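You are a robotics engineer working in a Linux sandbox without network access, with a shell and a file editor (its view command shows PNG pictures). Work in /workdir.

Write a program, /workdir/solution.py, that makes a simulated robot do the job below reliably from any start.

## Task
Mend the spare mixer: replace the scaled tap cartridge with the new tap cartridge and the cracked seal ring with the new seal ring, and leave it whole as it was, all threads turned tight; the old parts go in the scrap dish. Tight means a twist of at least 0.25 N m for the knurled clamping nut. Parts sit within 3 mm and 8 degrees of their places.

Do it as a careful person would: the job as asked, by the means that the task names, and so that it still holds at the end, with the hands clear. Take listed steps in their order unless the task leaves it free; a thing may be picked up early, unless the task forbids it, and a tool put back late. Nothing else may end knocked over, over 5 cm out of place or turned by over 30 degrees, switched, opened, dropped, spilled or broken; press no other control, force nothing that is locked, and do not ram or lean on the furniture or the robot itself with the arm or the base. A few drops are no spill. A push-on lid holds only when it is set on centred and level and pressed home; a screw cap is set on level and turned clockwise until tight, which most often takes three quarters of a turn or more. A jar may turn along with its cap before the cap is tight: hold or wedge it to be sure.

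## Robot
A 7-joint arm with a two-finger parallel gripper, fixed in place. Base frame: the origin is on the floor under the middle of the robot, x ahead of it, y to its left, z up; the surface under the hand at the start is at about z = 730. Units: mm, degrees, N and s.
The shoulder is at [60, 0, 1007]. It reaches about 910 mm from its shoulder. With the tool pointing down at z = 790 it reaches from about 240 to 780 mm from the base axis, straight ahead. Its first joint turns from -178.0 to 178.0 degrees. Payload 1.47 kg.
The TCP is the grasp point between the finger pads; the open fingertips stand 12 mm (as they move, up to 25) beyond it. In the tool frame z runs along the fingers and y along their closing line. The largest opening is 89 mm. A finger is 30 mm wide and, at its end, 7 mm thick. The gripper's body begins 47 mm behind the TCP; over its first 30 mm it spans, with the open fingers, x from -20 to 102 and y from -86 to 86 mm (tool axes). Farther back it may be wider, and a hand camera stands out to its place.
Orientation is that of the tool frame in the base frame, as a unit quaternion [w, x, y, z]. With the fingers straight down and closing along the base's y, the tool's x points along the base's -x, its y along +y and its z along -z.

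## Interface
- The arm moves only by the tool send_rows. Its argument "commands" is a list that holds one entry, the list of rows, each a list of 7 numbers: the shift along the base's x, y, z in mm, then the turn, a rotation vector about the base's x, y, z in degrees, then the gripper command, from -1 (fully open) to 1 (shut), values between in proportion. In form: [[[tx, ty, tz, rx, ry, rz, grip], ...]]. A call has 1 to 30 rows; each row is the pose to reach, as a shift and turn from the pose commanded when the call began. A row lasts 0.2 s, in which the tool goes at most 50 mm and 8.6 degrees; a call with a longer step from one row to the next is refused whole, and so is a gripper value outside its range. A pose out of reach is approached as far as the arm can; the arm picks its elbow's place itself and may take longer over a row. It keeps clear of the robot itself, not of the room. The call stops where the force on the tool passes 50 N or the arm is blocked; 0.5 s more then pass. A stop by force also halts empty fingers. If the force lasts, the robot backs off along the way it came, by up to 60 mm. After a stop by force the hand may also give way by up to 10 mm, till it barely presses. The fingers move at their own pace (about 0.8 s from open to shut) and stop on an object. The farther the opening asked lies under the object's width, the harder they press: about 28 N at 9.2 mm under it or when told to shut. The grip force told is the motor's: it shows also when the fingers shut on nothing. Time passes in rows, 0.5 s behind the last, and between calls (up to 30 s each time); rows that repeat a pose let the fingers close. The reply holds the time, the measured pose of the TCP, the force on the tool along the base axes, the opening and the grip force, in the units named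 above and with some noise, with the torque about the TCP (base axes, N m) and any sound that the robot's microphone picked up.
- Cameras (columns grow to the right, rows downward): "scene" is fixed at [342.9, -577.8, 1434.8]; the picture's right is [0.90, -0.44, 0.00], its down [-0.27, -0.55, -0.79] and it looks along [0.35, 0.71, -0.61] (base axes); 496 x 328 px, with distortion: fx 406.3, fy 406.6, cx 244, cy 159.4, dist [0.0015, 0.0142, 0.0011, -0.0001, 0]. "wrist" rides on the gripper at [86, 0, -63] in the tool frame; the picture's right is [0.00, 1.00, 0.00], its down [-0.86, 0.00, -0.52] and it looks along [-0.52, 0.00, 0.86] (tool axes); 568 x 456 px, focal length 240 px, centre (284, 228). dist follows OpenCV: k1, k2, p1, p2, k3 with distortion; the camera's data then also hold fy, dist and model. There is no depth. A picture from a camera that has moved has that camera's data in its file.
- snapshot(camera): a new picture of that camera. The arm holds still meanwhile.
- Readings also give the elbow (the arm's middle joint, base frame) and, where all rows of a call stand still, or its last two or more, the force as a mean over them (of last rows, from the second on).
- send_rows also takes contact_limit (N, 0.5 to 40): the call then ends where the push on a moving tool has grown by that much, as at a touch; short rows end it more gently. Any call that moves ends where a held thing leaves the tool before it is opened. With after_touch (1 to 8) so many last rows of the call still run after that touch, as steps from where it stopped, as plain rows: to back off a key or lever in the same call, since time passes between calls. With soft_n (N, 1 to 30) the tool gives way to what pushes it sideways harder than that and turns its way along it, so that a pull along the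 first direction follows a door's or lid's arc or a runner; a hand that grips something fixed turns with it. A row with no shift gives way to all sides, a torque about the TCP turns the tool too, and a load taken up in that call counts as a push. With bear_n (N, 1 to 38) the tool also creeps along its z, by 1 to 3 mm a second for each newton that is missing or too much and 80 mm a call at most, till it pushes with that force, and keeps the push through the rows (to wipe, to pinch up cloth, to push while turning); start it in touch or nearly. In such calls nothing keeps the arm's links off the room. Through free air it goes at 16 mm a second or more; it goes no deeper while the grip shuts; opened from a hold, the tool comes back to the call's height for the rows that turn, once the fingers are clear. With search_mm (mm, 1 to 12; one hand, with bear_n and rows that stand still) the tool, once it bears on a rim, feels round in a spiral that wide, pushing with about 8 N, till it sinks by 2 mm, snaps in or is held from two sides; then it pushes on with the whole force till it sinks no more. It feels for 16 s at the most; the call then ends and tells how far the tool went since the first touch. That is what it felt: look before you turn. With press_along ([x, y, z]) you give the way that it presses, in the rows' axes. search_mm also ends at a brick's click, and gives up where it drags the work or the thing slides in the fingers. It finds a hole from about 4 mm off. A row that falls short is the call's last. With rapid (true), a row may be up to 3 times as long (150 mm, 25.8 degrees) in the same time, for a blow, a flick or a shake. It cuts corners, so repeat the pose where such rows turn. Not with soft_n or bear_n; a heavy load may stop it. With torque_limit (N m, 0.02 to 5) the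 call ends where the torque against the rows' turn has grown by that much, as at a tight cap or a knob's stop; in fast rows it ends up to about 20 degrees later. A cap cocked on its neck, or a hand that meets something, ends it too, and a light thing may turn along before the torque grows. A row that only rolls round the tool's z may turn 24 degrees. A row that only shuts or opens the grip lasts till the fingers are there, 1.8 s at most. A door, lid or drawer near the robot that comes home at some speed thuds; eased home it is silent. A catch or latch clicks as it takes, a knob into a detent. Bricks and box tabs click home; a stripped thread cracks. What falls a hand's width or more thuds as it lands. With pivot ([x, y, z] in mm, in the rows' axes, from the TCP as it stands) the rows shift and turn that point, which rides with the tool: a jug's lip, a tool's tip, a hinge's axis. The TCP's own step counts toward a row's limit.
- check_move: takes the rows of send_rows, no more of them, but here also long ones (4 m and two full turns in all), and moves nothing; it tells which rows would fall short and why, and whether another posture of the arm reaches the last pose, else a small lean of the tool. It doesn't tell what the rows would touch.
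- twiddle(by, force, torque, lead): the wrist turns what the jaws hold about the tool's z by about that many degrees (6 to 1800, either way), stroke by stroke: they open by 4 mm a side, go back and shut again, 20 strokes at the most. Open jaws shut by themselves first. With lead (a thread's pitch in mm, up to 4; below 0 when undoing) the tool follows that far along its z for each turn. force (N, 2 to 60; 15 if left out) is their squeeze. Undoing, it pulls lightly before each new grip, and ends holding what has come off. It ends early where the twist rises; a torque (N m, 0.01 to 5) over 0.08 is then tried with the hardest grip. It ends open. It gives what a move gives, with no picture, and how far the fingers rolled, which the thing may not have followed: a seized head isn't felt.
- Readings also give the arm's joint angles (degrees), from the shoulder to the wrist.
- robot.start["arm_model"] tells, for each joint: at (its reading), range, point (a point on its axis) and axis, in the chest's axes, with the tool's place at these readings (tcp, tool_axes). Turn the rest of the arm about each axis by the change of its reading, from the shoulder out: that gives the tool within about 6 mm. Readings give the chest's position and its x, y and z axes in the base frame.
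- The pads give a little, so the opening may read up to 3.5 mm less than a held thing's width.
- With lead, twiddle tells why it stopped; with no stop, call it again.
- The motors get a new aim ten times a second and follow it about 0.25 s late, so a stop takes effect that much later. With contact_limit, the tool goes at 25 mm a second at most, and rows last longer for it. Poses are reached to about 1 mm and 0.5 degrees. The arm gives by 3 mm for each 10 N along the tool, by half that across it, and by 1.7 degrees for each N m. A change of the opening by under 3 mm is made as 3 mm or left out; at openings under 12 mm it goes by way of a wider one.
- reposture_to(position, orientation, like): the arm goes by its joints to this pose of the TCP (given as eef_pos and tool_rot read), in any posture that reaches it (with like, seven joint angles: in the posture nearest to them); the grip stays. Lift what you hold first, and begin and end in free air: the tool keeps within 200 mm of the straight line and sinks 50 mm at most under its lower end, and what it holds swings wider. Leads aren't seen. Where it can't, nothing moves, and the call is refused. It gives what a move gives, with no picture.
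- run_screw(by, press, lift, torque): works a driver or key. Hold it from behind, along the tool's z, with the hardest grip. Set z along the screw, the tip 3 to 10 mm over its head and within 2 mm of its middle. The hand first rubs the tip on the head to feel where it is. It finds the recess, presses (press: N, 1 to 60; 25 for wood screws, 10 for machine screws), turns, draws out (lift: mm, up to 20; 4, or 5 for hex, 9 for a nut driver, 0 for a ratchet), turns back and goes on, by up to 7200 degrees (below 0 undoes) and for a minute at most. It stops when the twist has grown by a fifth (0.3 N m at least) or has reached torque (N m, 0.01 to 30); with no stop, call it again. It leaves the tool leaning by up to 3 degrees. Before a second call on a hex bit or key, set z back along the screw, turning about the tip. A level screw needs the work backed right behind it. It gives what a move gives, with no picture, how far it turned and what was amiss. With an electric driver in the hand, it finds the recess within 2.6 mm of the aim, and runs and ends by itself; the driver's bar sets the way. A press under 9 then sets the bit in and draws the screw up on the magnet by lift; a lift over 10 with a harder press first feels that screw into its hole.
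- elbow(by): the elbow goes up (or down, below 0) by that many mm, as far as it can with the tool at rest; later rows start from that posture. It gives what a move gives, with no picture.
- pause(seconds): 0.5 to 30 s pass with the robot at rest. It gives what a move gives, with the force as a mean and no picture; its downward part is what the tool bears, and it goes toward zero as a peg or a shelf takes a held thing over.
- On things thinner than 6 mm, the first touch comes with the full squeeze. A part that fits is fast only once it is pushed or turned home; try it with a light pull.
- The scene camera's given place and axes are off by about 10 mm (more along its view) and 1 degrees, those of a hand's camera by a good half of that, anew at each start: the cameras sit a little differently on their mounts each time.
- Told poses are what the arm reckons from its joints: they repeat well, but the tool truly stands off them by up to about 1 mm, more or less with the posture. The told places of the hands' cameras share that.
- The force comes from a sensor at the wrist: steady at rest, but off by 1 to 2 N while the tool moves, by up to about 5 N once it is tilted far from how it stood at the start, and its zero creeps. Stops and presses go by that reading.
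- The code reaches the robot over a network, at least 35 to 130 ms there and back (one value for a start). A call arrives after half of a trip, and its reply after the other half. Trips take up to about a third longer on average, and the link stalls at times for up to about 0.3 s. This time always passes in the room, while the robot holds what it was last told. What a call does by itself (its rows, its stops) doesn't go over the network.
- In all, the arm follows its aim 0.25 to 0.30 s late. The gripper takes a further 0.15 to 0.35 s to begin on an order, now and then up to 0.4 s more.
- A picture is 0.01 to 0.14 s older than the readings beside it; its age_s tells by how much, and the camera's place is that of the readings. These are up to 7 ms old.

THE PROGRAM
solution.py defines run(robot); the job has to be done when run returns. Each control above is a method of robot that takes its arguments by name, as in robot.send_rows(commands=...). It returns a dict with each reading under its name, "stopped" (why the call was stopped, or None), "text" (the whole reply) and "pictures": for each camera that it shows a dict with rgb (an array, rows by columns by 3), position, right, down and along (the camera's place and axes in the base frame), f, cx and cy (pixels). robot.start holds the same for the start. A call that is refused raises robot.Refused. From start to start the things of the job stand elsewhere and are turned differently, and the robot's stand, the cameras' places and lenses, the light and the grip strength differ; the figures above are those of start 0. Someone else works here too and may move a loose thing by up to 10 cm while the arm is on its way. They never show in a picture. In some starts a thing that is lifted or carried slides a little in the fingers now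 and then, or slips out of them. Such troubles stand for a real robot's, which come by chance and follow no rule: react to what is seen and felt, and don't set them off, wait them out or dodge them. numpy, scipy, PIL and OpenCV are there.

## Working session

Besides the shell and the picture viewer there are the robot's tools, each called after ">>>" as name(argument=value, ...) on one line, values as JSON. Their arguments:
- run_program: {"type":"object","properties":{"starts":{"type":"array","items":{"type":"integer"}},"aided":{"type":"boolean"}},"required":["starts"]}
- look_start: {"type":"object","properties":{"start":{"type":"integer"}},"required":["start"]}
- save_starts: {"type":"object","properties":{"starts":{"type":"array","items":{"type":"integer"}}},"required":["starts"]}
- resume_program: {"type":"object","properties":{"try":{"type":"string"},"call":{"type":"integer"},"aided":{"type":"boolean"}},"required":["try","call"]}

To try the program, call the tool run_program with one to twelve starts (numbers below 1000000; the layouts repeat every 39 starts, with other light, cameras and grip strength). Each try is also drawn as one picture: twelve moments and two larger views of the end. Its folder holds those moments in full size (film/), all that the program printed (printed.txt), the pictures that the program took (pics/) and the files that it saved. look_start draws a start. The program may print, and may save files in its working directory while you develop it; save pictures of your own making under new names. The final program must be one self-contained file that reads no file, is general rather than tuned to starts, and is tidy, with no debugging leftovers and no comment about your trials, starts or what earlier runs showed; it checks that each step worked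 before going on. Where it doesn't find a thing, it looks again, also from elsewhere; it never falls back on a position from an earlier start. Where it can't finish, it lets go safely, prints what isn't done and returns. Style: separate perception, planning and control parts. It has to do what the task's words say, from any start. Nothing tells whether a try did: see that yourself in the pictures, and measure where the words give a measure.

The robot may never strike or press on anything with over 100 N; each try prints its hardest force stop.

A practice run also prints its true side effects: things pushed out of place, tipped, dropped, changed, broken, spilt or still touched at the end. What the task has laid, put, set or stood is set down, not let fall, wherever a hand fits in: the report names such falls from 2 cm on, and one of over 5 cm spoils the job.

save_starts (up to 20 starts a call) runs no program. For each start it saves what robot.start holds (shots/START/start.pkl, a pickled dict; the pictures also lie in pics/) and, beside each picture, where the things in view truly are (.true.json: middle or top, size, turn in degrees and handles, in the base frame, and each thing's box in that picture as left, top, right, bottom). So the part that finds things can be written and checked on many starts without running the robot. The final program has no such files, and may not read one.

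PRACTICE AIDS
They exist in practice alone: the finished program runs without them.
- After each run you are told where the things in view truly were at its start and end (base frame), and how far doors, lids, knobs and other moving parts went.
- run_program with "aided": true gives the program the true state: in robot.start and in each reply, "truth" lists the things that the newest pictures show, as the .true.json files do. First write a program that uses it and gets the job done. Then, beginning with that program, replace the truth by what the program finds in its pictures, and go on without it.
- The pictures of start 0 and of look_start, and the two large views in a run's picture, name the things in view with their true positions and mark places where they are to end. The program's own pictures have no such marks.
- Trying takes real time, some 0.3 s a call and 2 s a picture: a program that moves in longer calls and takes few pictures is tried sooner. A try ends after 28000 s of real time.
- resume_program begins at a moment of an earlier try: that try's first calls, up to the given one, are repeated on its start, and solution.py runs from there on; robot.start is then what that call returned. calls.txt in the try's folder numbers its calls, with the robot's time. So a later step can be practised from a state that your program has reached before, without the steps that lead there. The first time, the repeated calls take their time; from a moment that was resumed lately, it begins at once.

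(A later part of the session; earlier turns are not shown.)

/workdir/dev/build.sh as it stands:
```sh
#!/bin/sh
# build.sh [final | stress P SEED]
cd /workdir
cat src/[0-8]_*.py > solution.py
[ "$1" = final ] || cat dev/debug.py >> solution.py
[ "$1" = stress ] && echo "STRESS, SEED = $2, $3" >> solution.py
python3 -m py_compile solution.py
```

```bash
cd /workdir && cat src/6_skills.py
```

```text
# =====================================================================================
# Skills
# =====================================================================================

class Fitter:
    """Looks, takes, carries and puts, and keeps the world up to date as it goes."""

    def __init__(self, robot):
        self.arm, self.world = Arm(robot), World()
        self.first_sight = robot.start["pictures"]["wrist"], self.arm.tool, self.arm.width
        self.camera = Camera(*self.first_sight[:2])
        self.load, self.grip = {}, None

    # ----- moving and looking -----

    def hand(self):
        return hand_points(self.arm.width, self.load.items())

    def go(self, goal):
        """Bring the hand to a pose in free air."""
        for _ in range(4):
            if self.arm.is_at(goal):
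                return
            if self.arm.tool[2, 3] > TABLE + 130 and apart(self.arm.tool, goal) > 60:
                self.arm.raise_elbow()
            self.arm.follow(route(self.arm.aim, self.arm.roll, goal, self.hand(), self.world.known()))
            self.check_grip()
        if not self.arm.is_at(goal, 2.5):
            raise Trouble("the arm does not get where it should")

    def look(self):
        return self.camera.view(self.arm.picture(), self.arm.tool, self.arm.width, self.load.items())

    def look_at(self, points, distance, bearing=None):
        """Take a picture of the points; the bearing is the camera's, seen from them."""
        def cost(tool, towards):
            aside = 0.0 if bearing is None else abs(wrap(heading(towards) - bearing))
            return aside + 0.1 * abs(posture(tool).roll - self.arm.roll) + 0.1 * np.linalg.norm(towards)
        self.go(viewpoint(points, distance, self.camera.mount, self.hand(), self.world.known(), cost))
        return self.look()

    def look_round(self, place, distance, bearings):
        """Pictures of a place from bearings that are counted from its far side."""
        bearings = sorted(bearings, reverse=self.arm.roll < 0)
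        return [self.look_at(place[None], distance, heading(place - SHOULDER_AT) + bearing)
                for bearing in bearings]

    def look_round_mixer(self, bearings=(-135, -50, 50, 135)):
        return self.look_round(apply(self.world.mixer.pose, (30, 0, 100)), 230, bearings)

    # ----- finding -----

    def survey(self):
        """Find the mixer from high up, then from close by, and then the card behind it."""
        world, arm, camera = self.world, self.arm, self.camera
        middle = heading(self.first_sight[1][:3, 3]) / 2
        if world.known():
            self.go(high_lookout(middle, np.copysign(125, arm.roll)))
        camera.mount = camera.told_mount
        for thing in world.things:
            thing.pose = None
        views = [camera.view(*self.first_sight)]
        for bearing in (middle, middle - 30, middle + 30):
            for roll in np.copysign(125, arm.roll) * np.array((1, -1)):
                arm.follow([line(arm.aim, high_lookout(bearing, roll), arm.roll)])
                views.append(self.look())
            world.rim = table_rim(views)
            guess, score = search_table(world.whole, views, world)
            if score >= 0.15:
                break
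        else:
            world.mistakes.clear()
            raise Trouble("the mixer is nowhere to be seen")
        world.assembled_at(camera.calibrate(world.whole.shape, guess, views))
        world.card.pose = search_card(views, world).pose
        close = self.look_round_mixer()
        facing = max((world.mixer.pose @ turn(0, 0, yaw) for yaw in (0, 180)),
                     key=lambda pose: likeness(world.whole, pose, views + close, [], blur=1.2)[0])
        world.assembled_at(camera.calibrate(world.whole.shape, facing, views + close))
        if likeness(world.whole, world.mixer.pose, close, [])[0] < LIKELY:
            world.mistakes.append((world.whole, guess))
            raise Trouble("the mixer does not look as it should")
        world.card.pose = search_card(views, world).pose
        world.rim = table_rim(views + close)
        return close

    def sighted(self, thing, views):
        """Update a loose thing's pose from the pictures, and tell whether they show it."""
        seen = locate(thing, views, self.world)
        if seen is not None:
            self.world.place(thing, seen.pose)
        return seen is not None

    def confirmed(self, thing, seen):
        """Have a close look at a sighting, with an open mind as to how the thing lies; tell whether it is true."""
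        if seen is None:
            return False
        views = self.look_round(apply(seen.pose, thing.centre), 130 + thing.radius, (-60, 60))
        pose, score = search_table(thing, views, self.world)
        if score >= SURE:
            self.world.place(thing, pose)
        return score >= SURE

    def find(self, thing, views=()):
        """Find a loose thing: in the pictures at hand, where it was last, and then all over the table."""
        if views and self.sighted(thing, views):
            return
        for place, distance, bearings in hunting_grounds(thing, self.world):
            if self.confirmed(thing, locate(thing, self.look_round(place, distance, bearings), self.world)):
                return
        self.world.mistakes.clear()
        raise Trouble(f"the {thing.name} is nowhere to be seen")

    def find_rib(self, cartridge):
        """Look at a standing cartridge's sides, one after the other, until its rib shows."""
        contrasts, unseen, bearing = {}, [0, 90, 180, 270], None
        for _ in range(5):
            view, before = self.look_at(cartridge.points[::20], 170, bearing), cartridge.pose
            self.find(cartridge, [view])
            if not is_near(before, cartridge.pose, 8, 30):
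                contrasts, unseen = {}, [0, 90, 180, 270]
            for side in (0, 90, 180, 270):
                contrast = rib_contrast(cartridge.pose @ turn(0, 0, side), view, self.world.around(cartridge))
                if contrast is not None:
                    contrasts[side] = max(contrast, contrasts.get(side, contrast))
            unseen = [side for side in unseen if side not in contrasts]
            if not unseen or max(contrasts.values(), default=0) > 0.6:
                break
            bearing = heading(-(cartridge.pose @ turn(0, 0, unseen.pop(0)))[:3, 1])
        side = max((0, 90, 180, 270), key=lambda side: contrasts.get(side, 0.25))
        cartridge.pose = cartridge.pose @ turn(0, 0, side)

    def found_on_cartridge(self, ring, cartridge):
        """See how a ring sits round a standing cartridge, and tell whether it is there."""
        world, views, fixed = self.world, [], self.world.on_mixer(cartridge)
        expected = None if ring_height(ring, cartridge) is None else heading(ring.middle - cartridge.middle)
        ring.pose = None
        for bearings in ((-70, 70), (0,), (140,)):
            views += self.look_round(apply(cartridge.pose, (0, 0, 35)), 160, bearings)
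            if not fixed:
                self.sighted(cartridge, views)
            elif ring_is_seated(world.mixer, views):
                world.note_seated(ring)
                return True
            perches = HOOKED + (ON_NECK if fixed else ON_FLOOR)
            pose, score = ring_on(cartridge.pose, ring, perches, expected, views, world.around())
            if score >= SURE:
                world.place(ring, pose)
                return True
        return False

    def found_by_mixer(self, part):
        """Look for a part on top of the mixer and round its foot, and tell whether it is there."""
        world = self.world
        yaw = heading((world.mixer.pose if part.pose is None else part.pose)[:3, 0])
        views = self.look_round(apply(world.mixer.pose, (0, 0, 130)), 190, (-100, 0, 100))
        part.pose = None
        if world.partner(part) and ring_is_seated(world.mixer, views):
            world.note_seated(part)
            return True
        above, below = pose_on_mixer(part, yaw, views, world), locate(part, views, world)
        if below is not None and below.score > above.score and self.confirmed(part, below):
            return True
        if above.score >= SURE and not (world.partner(part) and apart(above.pose, world.seat(part)) < 4):
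            world.place(part, above.pose)
        return part.pose is not None

    def retrieve(self, part):
        """Find a part that is astray: round its cartridge, on the mixer, or on the table."""
        world, cartridge = self.world, self.world.partner(part)
        if part not in world.astray:
            return

        def fell_on(thing, height):
            away = part.last_place - thing.pose[:3, 3]
            return away[2] > height and np.hypot(*away[:2]) < 100
        if (cartridge and cartridge.pose is not None and tilt_of(cartridge.pose) < 20
                and fell_on(cartridge, 0) and self.found_on_cartridge(part, cartridge)):
            return
        if not (fell_on(world.mixer, 90) and self.found_by_mixer(part)):
            try:
                self.find(part)
            except Trouble:
                if not self.found_by_mixer(part):
                    raise

    # ----- taking -----

    def check_grip(self):
        if self.load and self.arm.width < max(self.grip.width - 5, 1.5):
            raise Lost("the fingers are empty")

    def grasp(self, part, grip, tool):
        """Close the fingers on a part that is known to be where the tool pose expects it."""
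        entry = backed_off(tool, part, grip)
        self.arm.open(grip.opening)
        self.go(entry)
        self.arm.feel(tool, 5, 3.0)
        if self.arm.is_at(tool, 2.5):
            self.arm.shut()
            if abs(self.arm.width - grip.width) < 3.5:
                self.load, self.grip, part.pose = {part: hold_of(part, grip, self.arm.tool)}, grip, None
                return
            self.arm.open(grip.opening)
        self.arm.feel(entry, 10, 4.0)
        self.world.mistakes.append((part, part.pose))
        self.world.doubt(part, part.pose)
        raise Trouble(f"the fingers did not get hold of the {part.name}")

    def grasp_in_place(self, part, grip):
        """Take hold of a part that is on the mixer."""
        options = grasps(part, grip, (0,), self.world)
        if not options:
            self.world.doubt(part, part.pose)
            raise Trouble(f"the hand can't get at the {part.name}")
        self.grasp(part, grip, options[0][1])

    def take(self, part, goals, identify=None):
        """Pick a loose part up so that it can go to one of the goals; tell whether there is such a way."""
        for _ in range(4):
            plan = transfer(part, goals, self.world)
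            if plan is None:
                return False
            (grip, tool), planned = plan, part.pose
            self.arm.open(grip.opening)
            self.go(low_lookout(backed_off(tool, part, grip), self.hand(), self.world.known()))
            self.find(part, [self.look()])
            if is_near(planned, part.pose, 6, 12):
                self.grasp(part, grip, part.pose @ inverse(planned) @ tool)
                self.lift_clear()
                return True
            if identify:
                identify(part)
        raise Trouble(f"the {part.name} does not stay in its place")

    def lift_clear(self):
        """Raise what is held out of whatever it stood in."""
        clear = shift(0, 0, 12) @ self.arm.aim
        if self.world.off_axis(clear[:3, 3]) < 45:
            clear = over_stack(clear, self.load.items(), self.world)
        self.arm.move(line(self.arm.aim, clear, step=6.0))
        self.check_grip()

    def check_hold(self, view):
        """See whether the part has slid in the fingers."""
        part, hold = next(iter(self.load.items()))
        seen = held_pose(part, self.arm.tool, hold, view, self.world.around())
        slide = inverse(self.arm.tool) @ seen.pose @ inverse(hold)
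        self.load = {thing: slide @ pose for thing, pose in self.load.items()}

    def regrip(self, roll):
        """Take a new grip on a part that stays where it is, with the wrist at this roll."""
        self.arm.open(self.grip.width + 11)
        self.arm.spin(self.arm.roll - roll)
        self.arm.shut()
        self.check_grip()

    def let_go(self):
        """Give up the hold: set down whatever is still between the fingers, and get the hand clear."""
        arm, world, load, self.load = self.arm, self.world, self.load, {}
        arm.pause()
        for part, hold in load.items():
            world.doubt(part, arm.tool @ hold)
            part.pose = part.pose if world.on_mixer(part) else None
        if arm.width > 2.5:
            with contextlib.suppress(Lost):
                arm.feel(shift(0, 0, TABLE - lowest(arm.aim, self.hand())) @ arm.aim, 3, 3.0)
        arm.open(self.grip.opening)
        arm.feel(pulled_in(arm.aim @ shift(0, 0, -40)), 10, 4.0)

    # ----- putting -----

    def tool_for(self, goal):
        """The tool pose that has the held part at the goal."""
        return goal @ inverse(next(iter(self.load.values())))

    def choose_goal(self, goals):
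        part, hold = next(iter(self.load.items()))
        return best_goal(part, self.grip, inverse(hold), goals, self.world)[1]

    def release(self, opening=None):
        """Let go of what is held and draw the hand back."""
        tool, load, self.load = self.arm.tool, self.load, {}
        for thing, hold in load.items():
            self.world.doubt(thing, tool @ hold)
        self.arm.open(opening or self.grip.opening)
        self.arm.feel(backed_off(self.arm.aim, next(iter(load)), self.grip), 10, 4.0)

    def put(self, goals):
        """Set the held part down at the best of the goals that the function gives; tell whether it can."""
        part, world = next(iter(self.load)), self.world
        for slack in (10, 10, 20, 20):
            goal = self.choose_goal(goals())
            if goal is None:
                return False
            self.go(low_lookout(shift(0, 0, 30) @ self.tool_for(goal), self.hand(), world.known()))
            view, dish = self.look(), world.dish.pose
            self.check_hold(view)
            if world.within_dish(goal[:3, 3]) > 0:
                self.find(world.dish, [view])
                if not is_near(dish, world.dish.pose, 5, 5):
                    continue
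            tool = self.tool_for(goal)
            self.go(shift(0, 0, 30) @ tool)
            free = (self.arm.feel(shift(0, 0, 10) @ tool, 4, 3.0)
                    and self.arm.feel(shift(0, 0, -12) @ tool, 3, 1.0))
            if not free and self.arm.tool[2, 3] < tool[2, 3] + slack:
                self.release()
                part.pose = goal
                self.find(part, [self.look()])
                return True
            self.lift_clear()
            self.review()
        raise Trouble(f"the {part.name} can't be set down")

    def park(self):
        """Set the held part down on the open table, upright if the hold allows."""
        part = next(iter(self.load))
        for rest in (part.standing, *part.tumbled):
            if self.put(lambda: free_spots(part, self.world, rest)):
                return
        raise Lost(f"there is no place to reach with the {part.name}")

    def review(self):
        """Look anew at all that lies loose."""
        views = self.look_round_mixer()
        for thing in self.world.loose():
            self.sighted(thing, views)

    # ----- fitting -----

    def set_on(self, goals, slack, force, width):
        """Lower the held part to within the slack of a goal on the mixer; give the tool pose that has it there.

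        Where it does not go on, it is put aside for a fresh grip.
        """
        part = next(iter(self.load))
        for _ in range(2):
            goal = self.choose_goal(goals)
            if goal is None:
                break
            self.go(over_stack(self.tool_for(goal), self.load.items(), self.world))
            self.check_hold(self.look())
            tool = self.tool_for(goal)
            self.go(over_stack(tool, self.load.items(), self.world))
            if self.lower_onto(tool, slack, force, width):
                return tool
            self.lift_clear()
        self.park()
        raise Trouble(f"the {part.name} does not go on the mixer")

    def sink(self, tool, force=4.0):
        """Go straight down to a touch; give how far that is short of the tool pose."""
        self.arm.feel(shift(0, 0, tool[2, 3] - 3 - self.arm.aim[2, 3]) @ self.arm.aim, force)
        return self.arm.tool[2, 3] - tool[2, 3]

    def lower_onto(self, tool, slack, force, width):
        """Lower the held part to within the slack of its place, feeling for the way where it sticks."""
        for _ in range(3):
            if self.sink(tool) <= slack:
                return True
            self.arm.search(force, width)
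        return self.arm.tool[2, 3] - tool[2, 3] <= slack

    def hop_down(self, tool):
        """Lower a ring round a loose cartridge, which a push would drag: where it catches, try beside."""
        across = unit(tool[:3, 0] * (1, 1, 0))
        for x, y in ((2, 0), (-2, 0), (0, 1.8), (0, -1.8), (4, 0), (-4, 0), (0, 0)):
            if self.sink(tool, 2.5) < 10:
                return
            self.arm.lift(4)
            height = self.arm.aim[2, 3] - tool[2, 3]
            self.arm.move(line(self.arm.aim, shift(x * across + y * np.cross(UP, across) + height * UP) @ tool))

    def key_in(self, tool):
        """Press a cartridge that sits on its rib and turn it, until the rib drops into its slot."""
        arm, stops = self.arm, 0
        arm.lift(-5, 1.0)
        for sweep in (-12, *18 * [21]):
            if arm.roll < -140:
                arm.lift(5)
                self.regrip(arm.roll + 270)
                arm.lift(-5, 1.0)
            pressed_at = arm.tool[2, 3]
            stops = 0 if arm.spin(sweep, step=0.7, torque_limit=0.2) else stops + 1
            if stops:
                arm.spin(-2.5 * np.sign(sweep))
            if stops == 2 or arm.tool[2, 3] < pressed_at - 1.5:
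                break
            if stops:
                arm.lift(pressed_at - arm.tool[2, 3] - 3.5, 1.0)
        self.sink(tool)

    def lead_down(self, ring, cartridge):
        """Take a ring that is caught on a cartridge from outside, level it and lead it down."""
        world, fixed = self.world, self.world.on_mixer(cartridge)
        bottom = world.seat(ring)[2, 3] if fixed else cartridge.pose[2, 3] + RING_DROP
        plan = levelling(ring.pose, cartridge.pose, bottom, world.known(ring, cartridge), 1)
        if plan is None:
            world.doubt(ring, ring.pose)
            raise Trouble(f"the hand can't get at the {ring.name}")
        entry, tool, *way, last = plan[1]
        self.grasp(ring, ROUND_GRIP, tool)
        for station in way:
            self.arm.move(line(self.arm.aim, station, step=3.0, turning=4.0))
        if fixed:
            self.lower_onto(last, 2.5, 5, 2.5)
        else:
            self.hop_down(last)
        self.release()
```

```bash
cd /workdir && cat src/7_job.py dev/debug.py dev/sum.sh dev/ed.py
```

```text
# =====================================================================================
# The job
# =====================================================================================

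STROKE = 135.0
THREAD_TURN = 600.0
SNUG, TIGHT = 0.3, 0.45

Step = namedtuple("Step", "words advance needed", defaults=(True,))


class Job:
    """The steps of the repair.

    Each call of a step does what comes next, going by how things stand, and tells whether the step
    is done.  So a step can be taken up again from wherever it was broken off.
    """

    def __init__(self, robot):
        self.fitter = Fitter(robot)
        self.arm, self.world = self.fitter.arm, self.fitter.world
        self.nut_threaded = True

    def steps(self):
        """The steps in their order; the later ones can't do without those that are needed."""
        world = self.world
        return [Step("find the things", self.find_things),
                Step("take the handle off", lambda: self.take_off(world.handle)),
                Step("take the dome cover off", lambda: self.take_off(world.dome)),
                Step("undo the clamping nut", lambda: self.take_off(world.nut)),
                Step("take the scaled cartridge and the cracked ring out", self.take_out_old_parts),
                Step("put the old parts in the scrap dish", self.scrap_old_parts, False),
                Step("fit the new cartridge", lambda: self.insert(world.new_cartridge)),
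                Step("fit the new ring", self.fit_ring),
                Step("screw the clamping nut tight", self.fit_nut),
                Step("press the dome cover on", lambda: self.press_on(world.dome)),
                Step("press the handle on", lambda: self.press_on(world.handle)),
                Step("see that the old parts are in the scrap dish", self.check_dish, False),
                Step("see that the mixer is whole", self.check_mixer, False)]

    def find_things(self):
        views = self.fitter.survey()
        for thing in (self.world.dish, self.world.new_cartridge, self.world.new_ring):
            self.fitter.find(thing, views)
        return True

    # ----- stripping -----

    def lift_off(self, part):
        self.fitter.grasp_in_place(part, part.grips[-1])
        if part is self.world.nut and self.nut_threaded:
            self.unscrew()
        self.arm.lift(12, 2.0)
        self.fitter.lift_clear()

    def take_off(self, part):
        self.fitter.retrieve(part)
        if self.world.on_mixer(part):
            self.lift_off(part)
        if self.fitter.load:
            self.fitter.park()
        return True

    def unscrew(self):
        """Turn the nut stroke by stroke until it follows a light pull."""
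        for _ in range(10):
            self.fitter.regrip(STROKE)
            self.arm.spin(2 * STROKE, THREAD_PITCH * 2 * STROKE / 360, 15.0)
            held_at = self.arm.aim
            if self.arm.feel(shift(0, 0, 5) @ held_at, 4, 0.7):
                self.nut_threaded = False
                return
            self.arm.move(line(self.arm.aim, held_at))
        raise Lost("the clamping nut does not come off")

    def hook(self, ring, cartridge):
        """Lift a ring from its seat and hook it over the cartridge's shoulder."""
        ring.pose = self.world.seat(ring)
        self.fitter.grasp_in_place(ring, ROUND_GRIP._replace(spins=(90, 270)))
        self.arm.lift(cartridge.pose[2, 3] + SHOULDER + 2 - self.world.seat(ring)[2, 3], 3.0)
        self.arm.move(line(self.arm.aim, shift(7.7 * self.world.mixer.pose[:3, 1]) @ self.arm.aim, step=2.0))
        self.arm.feel(shift(0, 0, -5) @ self.arm.aim, 2, 0.5)
        self.fitter.release()

    def take_out_old_parts(self):
        """Only what is inside keeps a ring round in the fingers, so it leaves the mixer on its cartridge."""
        world, fitter = self.world, self.fitter
        ring, cartridge = world.old_ring, world.old_cartridge
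        fitter.retrieve(cartridge)
        fitter.retrieve(ring)
        if len(fitter.load) == 2:
            rider = inverse(fitter.load[cartridge]) @ fitter.load[ring]
            if not fitter.put(lambda: unhooking_spots(cartridge, rider, world)):
                fitter.park()
        elif not world.on_mixer(ring):
            return self.take_off(cartridge)
        elif not world.on_mixer(cartridge):
            self.insert(cartridge)
        elif world.is_seated(ring):
            self.hook(ring, cartridge)
        elif (ring_height(ring, cartridge) or 0) < SHOULDER - 3:
            fitter.lead_down(ring, cartridge)
        else:
            fitter.grasp_in_place(cartridge, STEM_GRIP)
            fitter.load[ring], ring.pose = inverse(self.arm.tool) @ ring.pose, None
            self.arm.lift(40, 3.0)
            fitter.lift_clear()
        return False

    def scrap_old_parts(self):
        world, fitter = self.world, self.fitter
        ring, cartridge = world.old_ring, world.old_cartridge
        fitter.retrieve(cartridge)
        fitter.retrieve(ring)
        if (ring_height(ring, cartridge) or 0) > 15:
            fitter.lead_down(ring, cartridge)
            return False
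        for part in (cartridge, ring):
            if not world.in_dish(part):
                self.scrap(part)
                return False
        return True

    def scrap(self, part):
        """Bring a loose part to the dish, where it may lie as it does now."""
        world, fitter = self.world, self.fitter
        for rest in (part.standing, *part.tumbled):
            if fitter.load or fitter.take(part, dish_spots(part, world, rest)):
                if fitter.put(lambda: dish_spots(part, world, rest)):
                    return
        self.shift_aside(part)

    # ----- putting together -----

    def shift_aside(self, part):
        """Bring a loose part to the open table, as near to upright as one move can."""
        rests = (part.standing, *part.tumbled)
        if not (self.fitter.load
                or any(self.fitter.take(part, free_spots(part, self.world, rest)) for rest in rests)):
            self.world.doubt(part, part.pose)
            raise Trouble(f"the hand can't get at the {part.name}")
        self.fitter.park()

    def fetch(self, part, goals, identify=None):
        """Take a part so that it can go on the mixer, by way of the open table if need be."""
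        fitter = self.fitter
        fitter.retrieve(part)
        if self.world.on_mixer(part):
            self.lift_off(part)
        for _ in range(4):
            if fitter.load:
                return
            if identify and tilt_of(part.pose) < 30:
                identify(part)
            if tilt_of(part.pose) >= 30 or not fitter.take(part, goals, identify):
                self.shift_aside(part)
        raise Trouble(f"the {part.name} can't be taken as it should")

    def insert(self, cartridge):
        world, fitter = self.world, self.fitter
        fitter.retrieve(cartridge)
        if world.is_seated(cartridge):
            world.note_seated(cartridge)
            return True
        goals = [(0.0, world.seat(cartridge))]
        self.fetch(cartridge, goals, fitter.find_rib if cartridge is world.new_cartridge else None)
        tool = fitter.set_on(goals, 14, 8, 4)
        if self.arm.tool[2, 3] > tool[2, 3] + 2.5:
            fitter.key_in(tool)
        home = self.arm.tool[2, 3] <= tool[2, 3] + 2.5
        fitter.release()
        if home:
            world.note_seated(cartridge)
        return home

    def fit_ring(self):
        world, fitter = self.world, self.fitter
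        ring, cartridge = world.new_ring, world.new_cartridge
        fitter.retrieve(ring)
        if world.is_seated(ring):
            return True
        if ring_height(ring, cartridge) is None:
            goals = hooking_spots(cartridge, world)
            self.fetch(ring, goals)
            fitter.set_on(goals, 4.5, 3, 2)
            fitter.release(13)
        else:
            fitter.lead_down(ring, cartridge)
        return False

    def fit_nut(self):
        world, fitter, nut = self.world, self.fitter, self.world.nut
        start = world.seat(nut) @ shift(0, 0, 4)
        self.fetch(nut, turned_round(start))
        fitter.set_on(turned_round(start), 2.5, 6, 3)
        fitter.release()
        world.place(nut, start)
        fitter.grasp_in_place(nut, NUT_GRIP)
        self.nut_threaded = True
        turned = self.tighten()
        fitter.release()
        world.note_seated(nut)
        if turned < THREAD_TURN:
            raise Trouble("the clamping nut does not get tight as it should")
        return True

    def tighten(self):
        """Turn the nut stroke by stroke; give how far it went till it was tight, or 0 if it never was."""
        arm, turned = self.arm, 0.0
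        for _ in range(10):
            self.fitter.regrip(-STROKE)
            free = arm.spin(-2 * STROKE, -THREAD_PITCH * 2 * STROKE / 360, 9.0, torque_limit=SNUG)
            turned += arm.roll + STROKE
            if not free:
                self.fitter.regrip(arm.roll - 40 if arm.roll > 60 else arm.roll)
                if not arm.spin(-20, 0, 1.5, torque_limit=TIGHT) and "torque" in arm.stopped:
                    return turned
        return 0.0

    def press_on(self, part):
        world, fitter, arm = self.world, self.fitter, self.arm
        seat = world.seat(part)
        goals = turned_round(seat) if part.round else [(0.0, seat)]
        self.fetch(part, goals)
        fitter.set_on(goals, 3.5, 5, 3)
        for force in (28, 38):
            arm.sounds.clear()
            arm.feel(shift(0, 0, -force * 0.95) @ arm.aim, force, force / 30)
            arm.lift(0.8 * max(0.0, arm.force[2] - 8), 3.0)
            if arm.sounds[-1:] == ["snap"]:
                fitter.release()
                if arm.sounds[-1] != "snap":
                    raise Trouble(f"the {part.name} does not stay on")
                world.note_seated(part)
                return True
        fitter.lift_clear()
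        fitter.park()
        raise Trouble(f"the {part.name} does not snap on")

    # ----- checking -----

    def check_dish(self):
        world, fitter = self.world, self.fitter
        if not fitter.load:
            views = fitter.look_round(world.dish.middle, 200, (-60, 60))
            fitter.find(world.dish, views)
            for part in (world.old_cartridge, world.old_ring):
                if part not in world.astray and not fitter.sighted(part, views):
                    world.doubt(part, part.pose)
        return self.scrap_old_parts()

    def check_mixer(self):
        world = self.world
        views = self.fitter.look_round_mixer((-60, 60))
        for part in (world.dome, world.handle):
            seat = world.seat(part)
            pose, score = fitted_poses(part, [seat], grid(0, 1), ON_AXIS, views, world.around(part))[0]
            if score < SURE or not is_near(pose, seat, 3, 8):
                raise Trouble(f"the {part.name} does not sit as it should")
        return True

    # ----- troubles -----

    def persist(self, step):
        """Carry a step through, picking up after its troubles; give the last one if it can't be done."""
        troubles = []
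        for _ in range(16):
            try:
                if step.advance():
                    return None
            except Trouble as trouble:
                troubles.append(trouble)
                if isinstance(trouble, Lost):
                    self.fitter.let_go()
                if len(troubles) > 6:
                    break
        return troubles[-1] if troubles else Trouble("it does not come right")

    def stand_back(self):
        """Put down what is held and get the hand clear of everything."""
        fitter = self.fitter
        with contextlib.suppress(Trouble):
            if fitter.load:
                fitter.lift_clear()
                fitter.park()
        if fitter.load:
            fitter.let_go()
        with contextlib.suppress(Trouble):
            fitter.go(low_lookout(self.arm.aim, fitter.hand(), self.world.known()))


def run(robot):
    job = Job(robot)
    steps, undone = job.steps(), []
    for index, step in enumerate(steps):
        trouble = job.persist(step)
        if trouble:
            job.stand_back()
            undone.append(f"{step.words} ({trouble})")
            if step.needed:
                undone += [later.words for later in steps[index + 1:]]
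                break
    print("Not done: " + "; ".join(undone) if undone else "The mixer is mended.")


# ---------------- development overlay ----------------
import pickle, time, traceback
STRESS, SEED = 0, 0
np.set_printoptions(precision=1, suppress=True, linewidth=220)
NAMES = {"handle": "tap handle", "dome cover": "dome cover", "clamping nut": "knurled clamping nut", "cracked ring": "cracked seal ring",
         "new ring": "new seal ring", "scaled cartridge": "scaled tap cartridge", "new cartridge": "new tap cartridge", "scrap dish": "scrap dish"}
DBG = dict(calls=0, truth={}, pics=0, depth=0, log=[], t0=time.process_time())
TRACE = open('trace.txt', 'w')
def say(*a): print(f"{DBG['calls']:4d}", " " * DBG['depth'], *a, file=TRACE, flush=True)
class Spy:
    def __init__(s, r):
        s.r, s.start, s.Refused = r, r.start, r.Refused
        s.see(r.start); s.rng = np.random.default_rng(int(np.asarray(r.start['pictures']['wrist']['rgb']).sum()) + SEED)
    def see(s, reply):
        if reply.get('pictures'):
            DBG['truth'] = {t['name']: t for t in reply.get('truth') or []}
    def __getattr__(s, name):
        def call(**k):
            load = 'job' in DBG and DBG['job'].fitter.load
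            if (STRESS and name == 'send_rows' and load and not set(k) - {'commands'} and k['commands'][0][0][6] == 1
                    and np.linalg.norm(k['commands'][0][-1][:3]) > 10 and s.rng.random() < STRESS and DBG.get('drops', 0) < 5):
                DBG['drops'] = DBG.get('drops', 0) + 1
                rows = k['commands'][0]; rows = rows[:s.rng.integers(1, len(rows) + 1)]
                w = s.r.send_rows(commands=[rows])['width']
                s.r.send_rows(commands=[[[0] * 6 + [1 - 2 * (w + 7) / 89]] * 3])
                reply = dict(s.r.send_rows(commands=[[[0] * 6 + [1]] * 2])); DBG['calls'] += 3
                reply['stopped'] = 'left the tool'; say('INDUCED DROP', [t.name for t in load], np.array(reply['eef_pos']), 'w', reply['width'])
                return reply
            reply = getattr(s.r, name)(**k); DBG['calls'] += 1; s.see(reply)
            if name != 'snapshot':
                ex = [l.split('; the commanded')[0].replace('the force on the tool changed by as much as was asked', 'touch') for l in reply['text'].split('\n') if l.split(':')[0] not in ('time_s', 'eef_pos', 'tool_rot', 'contact_force', 'wrist_torque', 'width', 'gripper_force', 'elbow', 'chest position', 'chest axes', 'joint angles', 'mean force', 'stops so far') and not l.startswith('joints allow')]
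                if ex: say('  *', name, {a: b for a, b in k.items() if a != 'commands'}, np.array(reply['eef_pos']), 'F', np.array(reply['contact_force']), 'w', reply['width'], 'j7 %.0f' % reply['joint angles'][6], ' | '.join(ex)[:200])
            return reply
        return call
def truth_of(thing):
    for n, t in DBG['truth'].items():
        if n == NAMES.get(thing.name) or (thing.name == 'clamping nut' and 'nut' in n): return t
def versus(thing, pose):
    if pose is None: return 'none'
    mid = apply(pose, thing.centre); s = f"{mid} yaw {heading(pose[:3, 0]):.0f} tilt {tilt_of(pose):.0f}"
    t = truth_of(thing)
    if t:
        c = np.array(t.get('centre', t.get('top'))); e = mid - c
        if thing.name == 'scrap dish': e[2] = 0
        s += f" | err {e} truth yaw {t['yaw']:.0f} tilt {t.get('tilt')}" + (' BADEST' if np.linalg.norm(e) > 3 else '')
    return s
def trace(cls, name, after=None, before=None):
    old = getattr(cls, name)
    def new(self, *a, **k):
        if before is not False: say(name, *[x.name for x in a if isinstance(x, Thing)])
        DBG['depth'] += 1
        try: r = old(self, *a, **k)
        except Trouble as e:
            if not getattr(e, 'told', 0): say('TROUBLE', type(e).__name__, e, 'at', self.arm.tool[:3, 3], 'w', self.arm.width); e.told = 1
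            raise
        finally: DBG['depth'] -= 1
        if after: after(self, r, *a)
        return r
    setattr(cls, name, new)
def wrapf(name, after):
    old = globals()[name]
    def new(*a, **k):
        t = time.process_time(); r = old(*a, **k); after(r, time.process_time() - t, *a); return r
    globals()[name] = new
_view = Camera.view
def view(self, picture, tool, opening, load=()):
    v = _view(self, picture, tool, opening, load); v.index = DBG['calls']
    w = DBG['job'].world
    DBG['log'].append(dict(call=DBG['calls'], tool=tool, opening=opening, mount=self.mount, table=self.table_colour, load=[(t.name, h) for t, h in load],
                           poses={t.name: t.pose for t in w.things}, truth=DBG['truth'], rim=w.rim))
    pickle.dump(DBG['log'], open('log.pkl', 'wb'))
    return v
Camera.view = view
SC = []
wrapf('poses_on_table', lambda r, t, *a: SC.append('%.2f' % best_of(r).score))
def said_locate(r, t, thing, views, world):
    say('locate', thing.name, [v.index for v in views], '/'.join(SC), versus(thing, r and r.pose), '%.1fs' % t); SC.clear()
wrapf('locate', said_locate)
wrapf('search_card', lambda r, t, *a: (say('card', SC, apply(r[0], (62.8, 0, 134)), '%.0f' % heading(r[0][:3, 0]), '%.1fs' % t), SC.clear()))
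wrapf('ring_on', lambda r, t, c, ring, perches, expected, views, o: say('ring on', ring.name, [v.index for v in views], '%.2f' % r.score, 'dir %.0f exp' % heading(r.pose[:3, 2]), expected and round(expected), 'z %.0f' % (r.pose - c)[2, 3], versus(ring, r.pose)))
wrapf('pose_on_mixer', lambda r, t, part, yaw, views, w: say('on mixer', part.name, [v.index for v in views], '%.2f' % r.score, versus(part, r.pose).replace('BADEST', 'bad'), '%.1fs' % t))
wrapf('held_pose', lambda r, t, part, tool, hold, view, others: say('hold', 'SLID %s' % (inverse(tool) @ r.pose - hold)[:3, 3] if apart(r.pose, tool @ hold) > 0.01 else 'kept', '%.2f' % r.score, versus(part, r.pose)))
wrapf('ring_is_seated', lambda r, t, *a: say('ring seated', r, [(n[:3], np.array(x['centre']), x['tilt']) for n, x in DBG['truth'].items() if 'ring' in n and x['centre'][2] > 800]))
wrapf('rib_contrast', lambda r, t, pose, *a: r is None or say('rib %.2f at %.0f' % (r, heading(pose[:3, 0]))))
wrapf('transfer', lambda r, t, *a: say('transfer', None if r is None else f"w {r[0].width} lean {lean_of(r[1]):.0f} roll {posture(r[1]).roll:.0f}", '%.1fs' % t))
trace(Fitter, 'survey', lambda s, r: say('mixer', s.world.mixer.pose[:3, 3], '%.1f' % heading(s.world.mixer.pose[:3, 0]), 'mount', s.camera.mount[:3, 3]))
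trace(Fitter, 'grasp', lambda s, r, *a: say(' held w', s.arm.width, s.arm.tool[:3, 3], 'lean %.0f j7 %.0f/%.0f' % (lean_of(s.arm.tool), s.arm.roll, posture(s.arm.tool).roll)))
trace(Fitter, 'find_rib', lambda s, r, c: say(' rib', versus(c, c.pose)))
trace(Fitter, 'lower_onto', lambda s, r, tool, *a: say(' lowered', r, (s.arm.tool - tool)[:3, 3]))
for n in ('take', 'put', 'found_on_cartridge', 'found_by_mixer', 'lead_down', 'review', 'set_on', 'let_go', 'hop_down'): trace(Fitter, n)
trace(Fitter, 'key_in', lambda s, r, *a: say(' keyed', (s.arm.tool - a[0])[:3, 3]))
trace(Fitter, 'confirmed', lambda s, r, t, seen: seen and (say(' confirmed', r, '/'.join(SC), versus(t, t.pose if r else None)), SC.clear()), before=False)
trace(Job, 'tighten', lambda s, r: say(' turned', round(r)))
for n in ('go', 'find'): trace(Fitter, n, before=False)
for n in ('take_off', 'take_out_old_parts', 'scrap_old_parts', 'insert', 'fit_ring', 'fit_nut', 'press_on', 'check_dish', 'check_mixer', 'stand_back', 'shift_aside', 'scrap'): trace(Job, n)
_init = Job.__init__
def init(self, robot):
    DBG['job'] = self; _init(self, robot)
Job.__init__ = init
_run = run
def run(robot):
    try: _run(Spy(robot))
    except Exception: print('CRASH', traceback.format_exc()[-600:]); say('CRASH', traceback.format_exc())
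    import resource
    say('cpu %.0f s, mem %.0f MB' % (time.process_time() - DBG['t0'], resource.getrusage(resource.RUSAGE_SELF).ru_maxrss / 1024))
#!/bin/sh
# sum.sh RUN [width] [lines]: short account of each try
for d in /workdir/runs/$1_*; do echo "== $(basename $d) $(tail -1 $d/trace.txt | awk '{print $1, "calls"}') $(grep -hE 'Not done|mended' $d/printed.txt | cut -c1-200)"; grep -E "TROUBLE|BADEST|CRASH|Error|INDUCED|thud|SLID|force on the tool passed|blocked|Refused|heard.*crack|keyed|on mixer|confirmed|shift_aside|lowered False|review" $d/trace.txt | sed -E 's/ +/ /g' | cut -c1-${2:-170} | head -${3:-25}; done
def sub(f,a,b,n=1):
    f='/workdir/src/'+[x for x in __import__('os').listdir('/workdir/src') if x.startswith(str(f))][0]
    s=open(f).read(); assert s.count(a)>=1,(f,a); open(f,'w').write(s.replace(a,b) if n==0 else s.replace(a,b,n))
def between(f,a,b,new):
    f='/workdir/src/'+[x for x in __import__('os').listdir('/workdir/src') if x.startswith(str(f))][0]
    s=open(f).read(); i=s.index(a); j=len(s) if b is None else s.index(b,i); open(f,'w').write(s[:i]+new+s[j:])
```

```bash
cd /workdir && dev/build.sh && nproc && free -g
```

```text
2
               total        used        free      shared  buff/cache   available
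Mem:               3           0           3           0           0           3
Swap:              0           0           0
```

>>> run_program(starts=[1,3,5,7,8,20,9,14], aided=true)

```text
start 1: the program ran to its end; ended at 2168 s after 805 calls; force stops 0; side effects: none; picture: runs/038_start1/film.png
truly, at the start (base frame, mm): new tap cartridge middle [714.0, 239.0, 764.0], turned -175.0 degrees; new seal ring middle [506.0, 96.0, 734.0], turned 70.0 degrees; dome cover middle [615.0, 8.0, 854.0], turned -90.0 degrees; tap handle middle [615.0, -31.0, 889.0], turned -90.0 degrees; scrap dish top [632.0, -182.0, 734.0], turned -67.0 degrees
truly, at the end (base frame, mm): dome cover middle [615.0, 8.0, 854.0], turned -74.0 degrees; tap handle middle [616.0, -31.0, 889.0], turned -89.0 degrees; scaled tap cartridge middle [655.0, -201.0, 768.0], turned 172.0 degrees; cracked seal ring middle [466.0, 8.0, 734.0], turned 112.0 degrees; scrap dish top [632.0, -182.0, 734.0], turned -67.0 degrees; tap leaflet middle [862.0, -129.0, 863.0], turned -88.0 degrees; scrap dish middle [632.0, -182.0, 744.0], turned -67.0 degrees
Not done: put the old parts in the scrap dish (it does not come right); see that the old parts are in the scrap dish (it does not come right); see that the mixer is whole (the dome cover does not sit as it should)

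start 3: the program ran to its end; ended at 736 s after 272 calls; force stops 0; side effects: none; picture: runs/038_start3/film.png
truly, at the start (base frame, mm): new tap cartridge middle [673.0, -97.0, 764.0], turned 35.0 degrees; new seal ring middle [739.0, 206.0, 734.0], turned 57.0 degrees; dome cover middle [615.0, 8.0, 854.0], turned -90.0 degrees; tap handle middle [615.0, -31.0, 889.0], turned -90.0 degrees; scrap dish top [521.0, -218.0, 734.0], turned -65.0 degrees
truly, at the end (base frame, mm): dome cover middle [615.0, 8.0, 854.0], turned -74.0 degrees; tap handle middle [616.0, -31.0, 889.0], turned -89.0 degrees; scaled tap cartridge middle [531.0, -230.0, 768.0], turned 148.0 degrees; cracked seal ring middle [530.0, -230.0, 738.0], turned 149.0 degrees; scrap dish top [521.0, -218.0, 734.0], turned -65.0 degrees; tap leaflet middle [860.0, -64.0, 863.0], turned -86.0 degrees; scrap dish middle [521.0, -218.0, 744.0], turned -65.0 degrees
The mixer is mended.

start 5: the program ran to its end; ended at 754 s after 291 calls; force stops 0; side effects: none; picture: runs/038_start5/film.png
truly, at the start (base frame, mm): new tap cartridge middle [742.0, 158.0, 764.0], turned -40.0 degrees; new seal ring middle [479.0, 154.0, 734.0], turned -160.0 degrees; dome cover middle [715.0, 58.0, 854.0], turned -90.0 degrees; tap handle middle [715.0, 19.0, 889.0], turned -90.0 degrees; scrap dish top [702.0, -299.0, 734.0], turned -83.0 degrees
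truly, at the end (base frame, mm): dome cover middle [715.0, 58.0, 854.0], turned -74.0 degrees; tap handle middle [716.0, 19.0, 889.0], turned -88.0 degrees; scaled tap cartridge middle [703.0, -301.0, 768.0], turned 128.0 degrees; cracked seal ring middle [702.0, -302.0, 738.0], turned 129.0 degrees; scrap dish top [703.0, -300.0, 734.0], turned -83.0 degrees; tap leaflet middle [974.0, 9.0, 863.0], turned -89.0 degrees; scrap dish middle [703.0, -300.0, 744.0], turned -83.0 degrees
Not done: see that the mixer is whole (the dome cover does not sit as it should)

start 7: the program ran to its end; ended at 702 s after 252 calls; force stops 0; side effects: none; picture: runs/038_start7/film.png
truly, at the start (base frame, mm): new tap cartridge middle [516.0, 390.0, 764.0], turned -7.0 degrees; new seal ring middle [539.0, 132.0, 734.0], turned 90.0 degrees; dome cover middle [665.0, 107.0, 854.0], turned -90.0 degrees; tap handle middle [665.0, 68.0, 889.0], turned -90.0 degrees; scrap dish top [660.0, -136.0, 734.0], turned -62.0 degrees
truly, at the end (base frame, mm): dome cover middle [665.0, 107.0, 854.0], turned -92.0 degrees; tap handle middle [665.0, 68.0, 889.0], turned -90.0 degrees; scaled tap cartridge middle [668.0, -146.0, 768.0], turned 149.0 degrees; cracked seal ring middle [668.0, -147.0, 738.0], turned 149.0 degrees; scrap dish top [660.0, -136.0, 734.0], turned -62.0 degrees; tap leaflet middle [822.0, 196.0, 863.0], turned -90.0 degrees; scrap dish middle [660.0, -136.0, 744.0], turned -62.0 degrees
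The mixer is mended.

start 8: the program ran to its end; ended at 750 s after 279 calls; force stops 0; side effects: none; picture: runs/038_start8/film.png
truly, at the start (base frame, mm): new tap cartridge middle [746.0, 312.0, 764.0], turned -19.0 degrees; new seal ring middle [412.0, 171.0, 734.0], turned 35.0 degrees; dome cover middle [615.0, 108.0, 854.0], turned -90.0 degrees; tap handle middle [615.0, 69.0, 889.0], turned -90.0 degrees; scrap dish top [549.0, -189.0, 734.0], turned -65.0 degrees
truly, at the end (base frame, mm): dome cover middle [615.0, 108.0, 854.0], turned -91.0 degrees; tap handle middle [616.0, 69.0, 889.0], turned -89.0 degrees; scaled tap cartridge middle [540.0, -175.0, 768.0], turned -96.0 degrees; cracked seal ring middle [541.0, -176.0, 738.0], turned -96.0 degrees; scrap dish top [549.0, -189.0, 734.0], turned -65.0 degrees; tap leaflet middle [820.0, 4.0, 863.0], turned -101.0 degrees; scrap dish middle [549.0, -189.0, 744.0], turned -65.0 degrees
The mixer is mended.

start 20: the program ran to its end; ended at 823 s after 320 calls; force stops 0; side effects: none; picture: runs/038_start20/film.png
truly, at the start (base frame, mm): new tap cartridge middle [586.0, -10.0, 764.0], turned 7.0 degrees; new seal ring middle [679.0, 194.0, 734.0], turned -10.0 degrees; dome cover middle [615.0, 108.0, 854.0], turned -90.0 degrees; tap handle middle [615.0, 69.0, 889.0], turned -90.0 degrees; scrap dish top [513.0, -185.0, 734.0], turned -65.0 degrees
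truly, at the end (base frame, mm): dome cover middle [615.0, 108.0, 854.0], turned -96.0 degrees; tap handle middle [615.0, 69.0, 889.0], turned -90.0 degrees; scaled tap cartridge middle [508.0, -171.0, 768.0], turned -94.0 degrees; cracked seal ring middle [507.0, -172.0, 738.0], turned -93.0 degrees; scrap dish top [513.0, -185.0, 734.0], turned -65.0 degrees; tap leaflet middle [870.0, 84.0, 863.0], turned -90.0 degrees; scrap dish middle [513.0, -185.0, 744.0], turned -65.0 degrees
The mixer is mended.

start 9: the program ran to its end; ended at 857 s after 305 calls; force stops 0; side effects: none; picture: runs/038_start9/film.png
truly, at the start (base frame, mm): new tap cartridge middle [772.0, 412.0, 764.0], turned -4.0 degrees; new seal ring middle [647.0, 351.0, 734.0], turned 38.0 degrees; dome cover middle [665.0, 158.0, 854.0], turned -90.0 degrees; tap handle middle [665.0, 119.0, 889.0], turned -90.0 degrees; scrap dish top [642.0, -55.0, 734.0], turned -109.0 degrees
truly, at the end (base frame, mm): dome cover middle [665.0, 158.0, 854.0], turned -75.0 degrees; tap handle middle [665.0, 119.0, 889.0], turned -90.0 degrees; scaled tap cartridge middle [637.0, -74.0, 768.0], turned 161.0 degrees; cracked seal ring middle [636.0, -74.0, 738.0], turned 162.0 degrees; scrap dish top [639.0, -60.0, 734.0], turned -110.0 degrees; tap leaflet middle [896.0, 30.0, 863.0], turned -94.0 degrees; scrap dish middle [639.0, -60.0, 744.0], turned -110.0 degrees
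The mixer is mended.

start 14: the program ran to its end; ended at 749 s after 284 calls; force stops 0; side effects: none; picture: runs/038_start14/film.png
truly, at the start (base frame, mm): new tap cartridge middle [579.0, 96.0, 764.0], turned -59.0 degrees; new seal ring middle [741.0, 40.0, 734.0], turned -86.0 degrees; dome cover middle [665.0, 58.0, 854.0], turned -90.0 degrees; tap handle middle [665.0, 19.0, 889.0], turned -90.0 degrees; scrap dish top [673.0, -163.0, 734.0], turned -111.0 degrees
truly, at the end (base frame, mm): dome cover middle [665.0, 58.0, 854.0], turned -74.0 degrees; tap handle middle [666.0, 19.0, 889.0], turned -89.0 degrees; scaled tap cartridge middle [663.0, -190.0, 768.0], turned 160.0 degrees; cracked seal ring middle [662.0, -191.0, 738.0], turned 159.0 degrees; scrap dish top [673.0, -163.0, 734.0], turned -111.0 degrees; tap leaflet middle [924.0, 28.0, 863.0], turned -90.0 degrees; scrap dish middle [673.0, -163.0, 744.0], turned -111.0 degrees
The mixer is mended.
```

```bash
cd /workdir && dev/sum.sh 038 200 30
```

```text
== 038_start1 805 calls Not done: put the old parts in the scrap dish (it does not come right); see that the old parts are in the scrap dish (it does not come right); see that the mixer is whole (the dome cover does not sit 
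 16 locate new cartridge [9, 12, 14, 16] 0.42/0.15 [714.8 235.5 764. ] yaw 40 tilt 0 | err [ 0.8 -3.5 -0. ] truth yaw -175 tilt 0 BADEST 7.7s
 150 shift_aside cracked ring
 159 hold SLID [-0. -0.2 -2.8] 0.38 [390.7 57.6 816.5] yaw 180 tilt 0 | err [ 0.7 -0.4 0.5] truth yaw -122 tilt 1
 165 shift_aside cracked ring
 179 shift_aside cracked ring
 187 hold SLID [ 1.9 -0.2 0.2] 0.42 [390.9 57.9 813.4] yaw 177 tilt 3 | err [-0.1 -0.1 -0.6] truth yaw -132 tilt 4
 193 shift_aside cracked ring
 207 shift_aside cracked ring
 221 shift_aside cracked ring
 235 shift_aside cracked ring
 249 shift_aside cracked ring
 263 shift_aside cracked ring
 271 hold SLID [ 1.1 -0.2 -2.7] 0.38 [390.9 56.9 815.8] yaw -177 tilt 2 | err [ 0.9 -1.1 0.8] truth yaw -138 tilt 4
 277 shift_aside cracked ring
 291 shift_aside cracked ring
 305 shift_aside cracked ring
 319 shift_aside cracked ring
 333 shift_aside cracked ring
 351 locate new cartridge [351] 0.45 [715.7 236.2 764. ] yaw 91 tilt 0 | err [ 1.7 -2.8 -0. ] truth yaw -175 tilt 0 BADEST 0.3s
 355 locate new cartridge [355] 0.47 [714.6 236. 764. ] yaw -3 tilt 0 | err [ 0.6 -3. -0. ] truth yaw -175 tilt 0 BADEST 0.3s
 483 confirmed True 0.34 [389.8 60.8 734. ] yaw -180 tilt 0 | err [1.8 2.8 0. ] truth yaw -136 tilt 0 BADEST
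 483 shift_aside cracked ring
 502 shift_aside cracked ring
 520 shift_aside cracked ring
 538 shift_aside cracked ring
 556 shift_aside cracked ring
 574 shift_aside cracked ring
 592 shift_aside cracked ring
 611 shift_aside cracked ring
 629 shift_aside cracked ring
== 038_start14 284 calls The mixer is mended.
 23 hold SLID [0. 0.4 0.4] 0.44 [480.5 -36.4 822.3] yaw -151 tilt 0 | err [-1.5 0.6 0.3] truth yaw -150 tilt 0
 194 TROUBLE Trouble the fingers did not get hold of the clamping nut at [540.3 208. 787.9] w 64.0
 201 confirmed True 0.57/0.19/0.36 [523.4 134.2 741.5] yaw -150 tilt 0 | err [-0.6 0.2 -0.5] truth yaw 149 tilt 0
== 038_start20 320 calls The mixer is mended.
 82 hold SLID [ 0.2 -0.1 7.3] 0.46 [414.8 233.5 814.1] yaw -150 tilt 1 | err [-0.2 -0.5 -1.9] truth yaw 53 tilt 1
 137 shift_aside new cartridge
 147 hold SLID [2.4 0.1 2.4] 0.46 [643. 309. 842.6] yaw 31 tilt 0 | err [-0. 0. -1.4] truth yaw 30 tilt 0
 182 TROUBLE Trouble the new cartridge does not stay in its place at [648.1 307.6 833.7] w 54.0
 196 keyed [ 0.6 -0.3 0. ]
 314 TROUBLE Trouble the dome cover does not sit as it should at [640.9 98.2 956.1] w 63.6
 317 TROUBLE Trouble the dome cover does not sit as it should at [640.6 58.5 956.2] w 63.6
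== 038_start3 272 calls The mixer is mended.
== 038_start5 291 calls Not done: see that the mixer is whole (the dome cover does not sit as it should)
 30 confirmed True 0.42 [ 704. -299.5 743.7] yaw -82 tilt 0 | err [ 2. -0.5 0. ] truth yaw -83 tilt 0
 170 hold kept 0.27 [715.6 51.3 909.7] yaw -180 tilt 0 | err [ 0.6 -0.7 -3.3] truth yaw 124 tilt 7 BADEST
 272 TROUBLE Trouble the dome cover does not sit as it should at [736.2 40.6 962.1] w 63.7
 275 TROUBLE Trouble the dome cover does not sit as it should at [735.8 2. 962. ] w 63.7
 278 TROUBLE Trouble the dome cover does not sit as it should at [736. 40.4 962.5] w 63.7
 281 TROUBLE Trouble the dome cover does not sit as it should at [735.5 1.9 962.3] w 63.7
 284 TROUBLE Trouble the dome cover does not sit as it should at [735.9 40.3 962.1] w 63.7
 287 TROUBLE Trouble the dome cover does not sit as it should at [735.9 1.7 962.1] w 63.7
 291 TROUBLE Trouble the dome cover does not sit as it should at [736.1 40.5 961.5] w 63.7
== 038_start7 252 calls The mixer is mended.
== 038_start8 279 calls The mixer is mended.
 110 hold kept 0.22 [ 540. -174.4 844.2] yaw -96 tilt 0 | err [-1. -0.4 4.2] truth yaw -96 tilt 2 BADEST
 137 shift_aside new cartridge
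== 038_start9 305 calls The mixer is mended.
 21 TROUBLE Lost the fingers are empty at [664.7 157.5 934.3] w 38.1
 31 on mixer handle [27, 29, 31] -0.11 [665. 111.1 874.4] yaw -88 tilt 23 | err [-112. 37.1 131.4] truth yaw -72 tilt 0 bad 13.6s
 36 confirmed True 0.48/0.25 [776.7 74. 743. ] yaw -72 tilt 0 | err [-0.3 -0. -0. ] truth yaw -72 tilt 0
 152 shift_aside new cartridge
 185 keyed [1.1 0.1 0.6]
```

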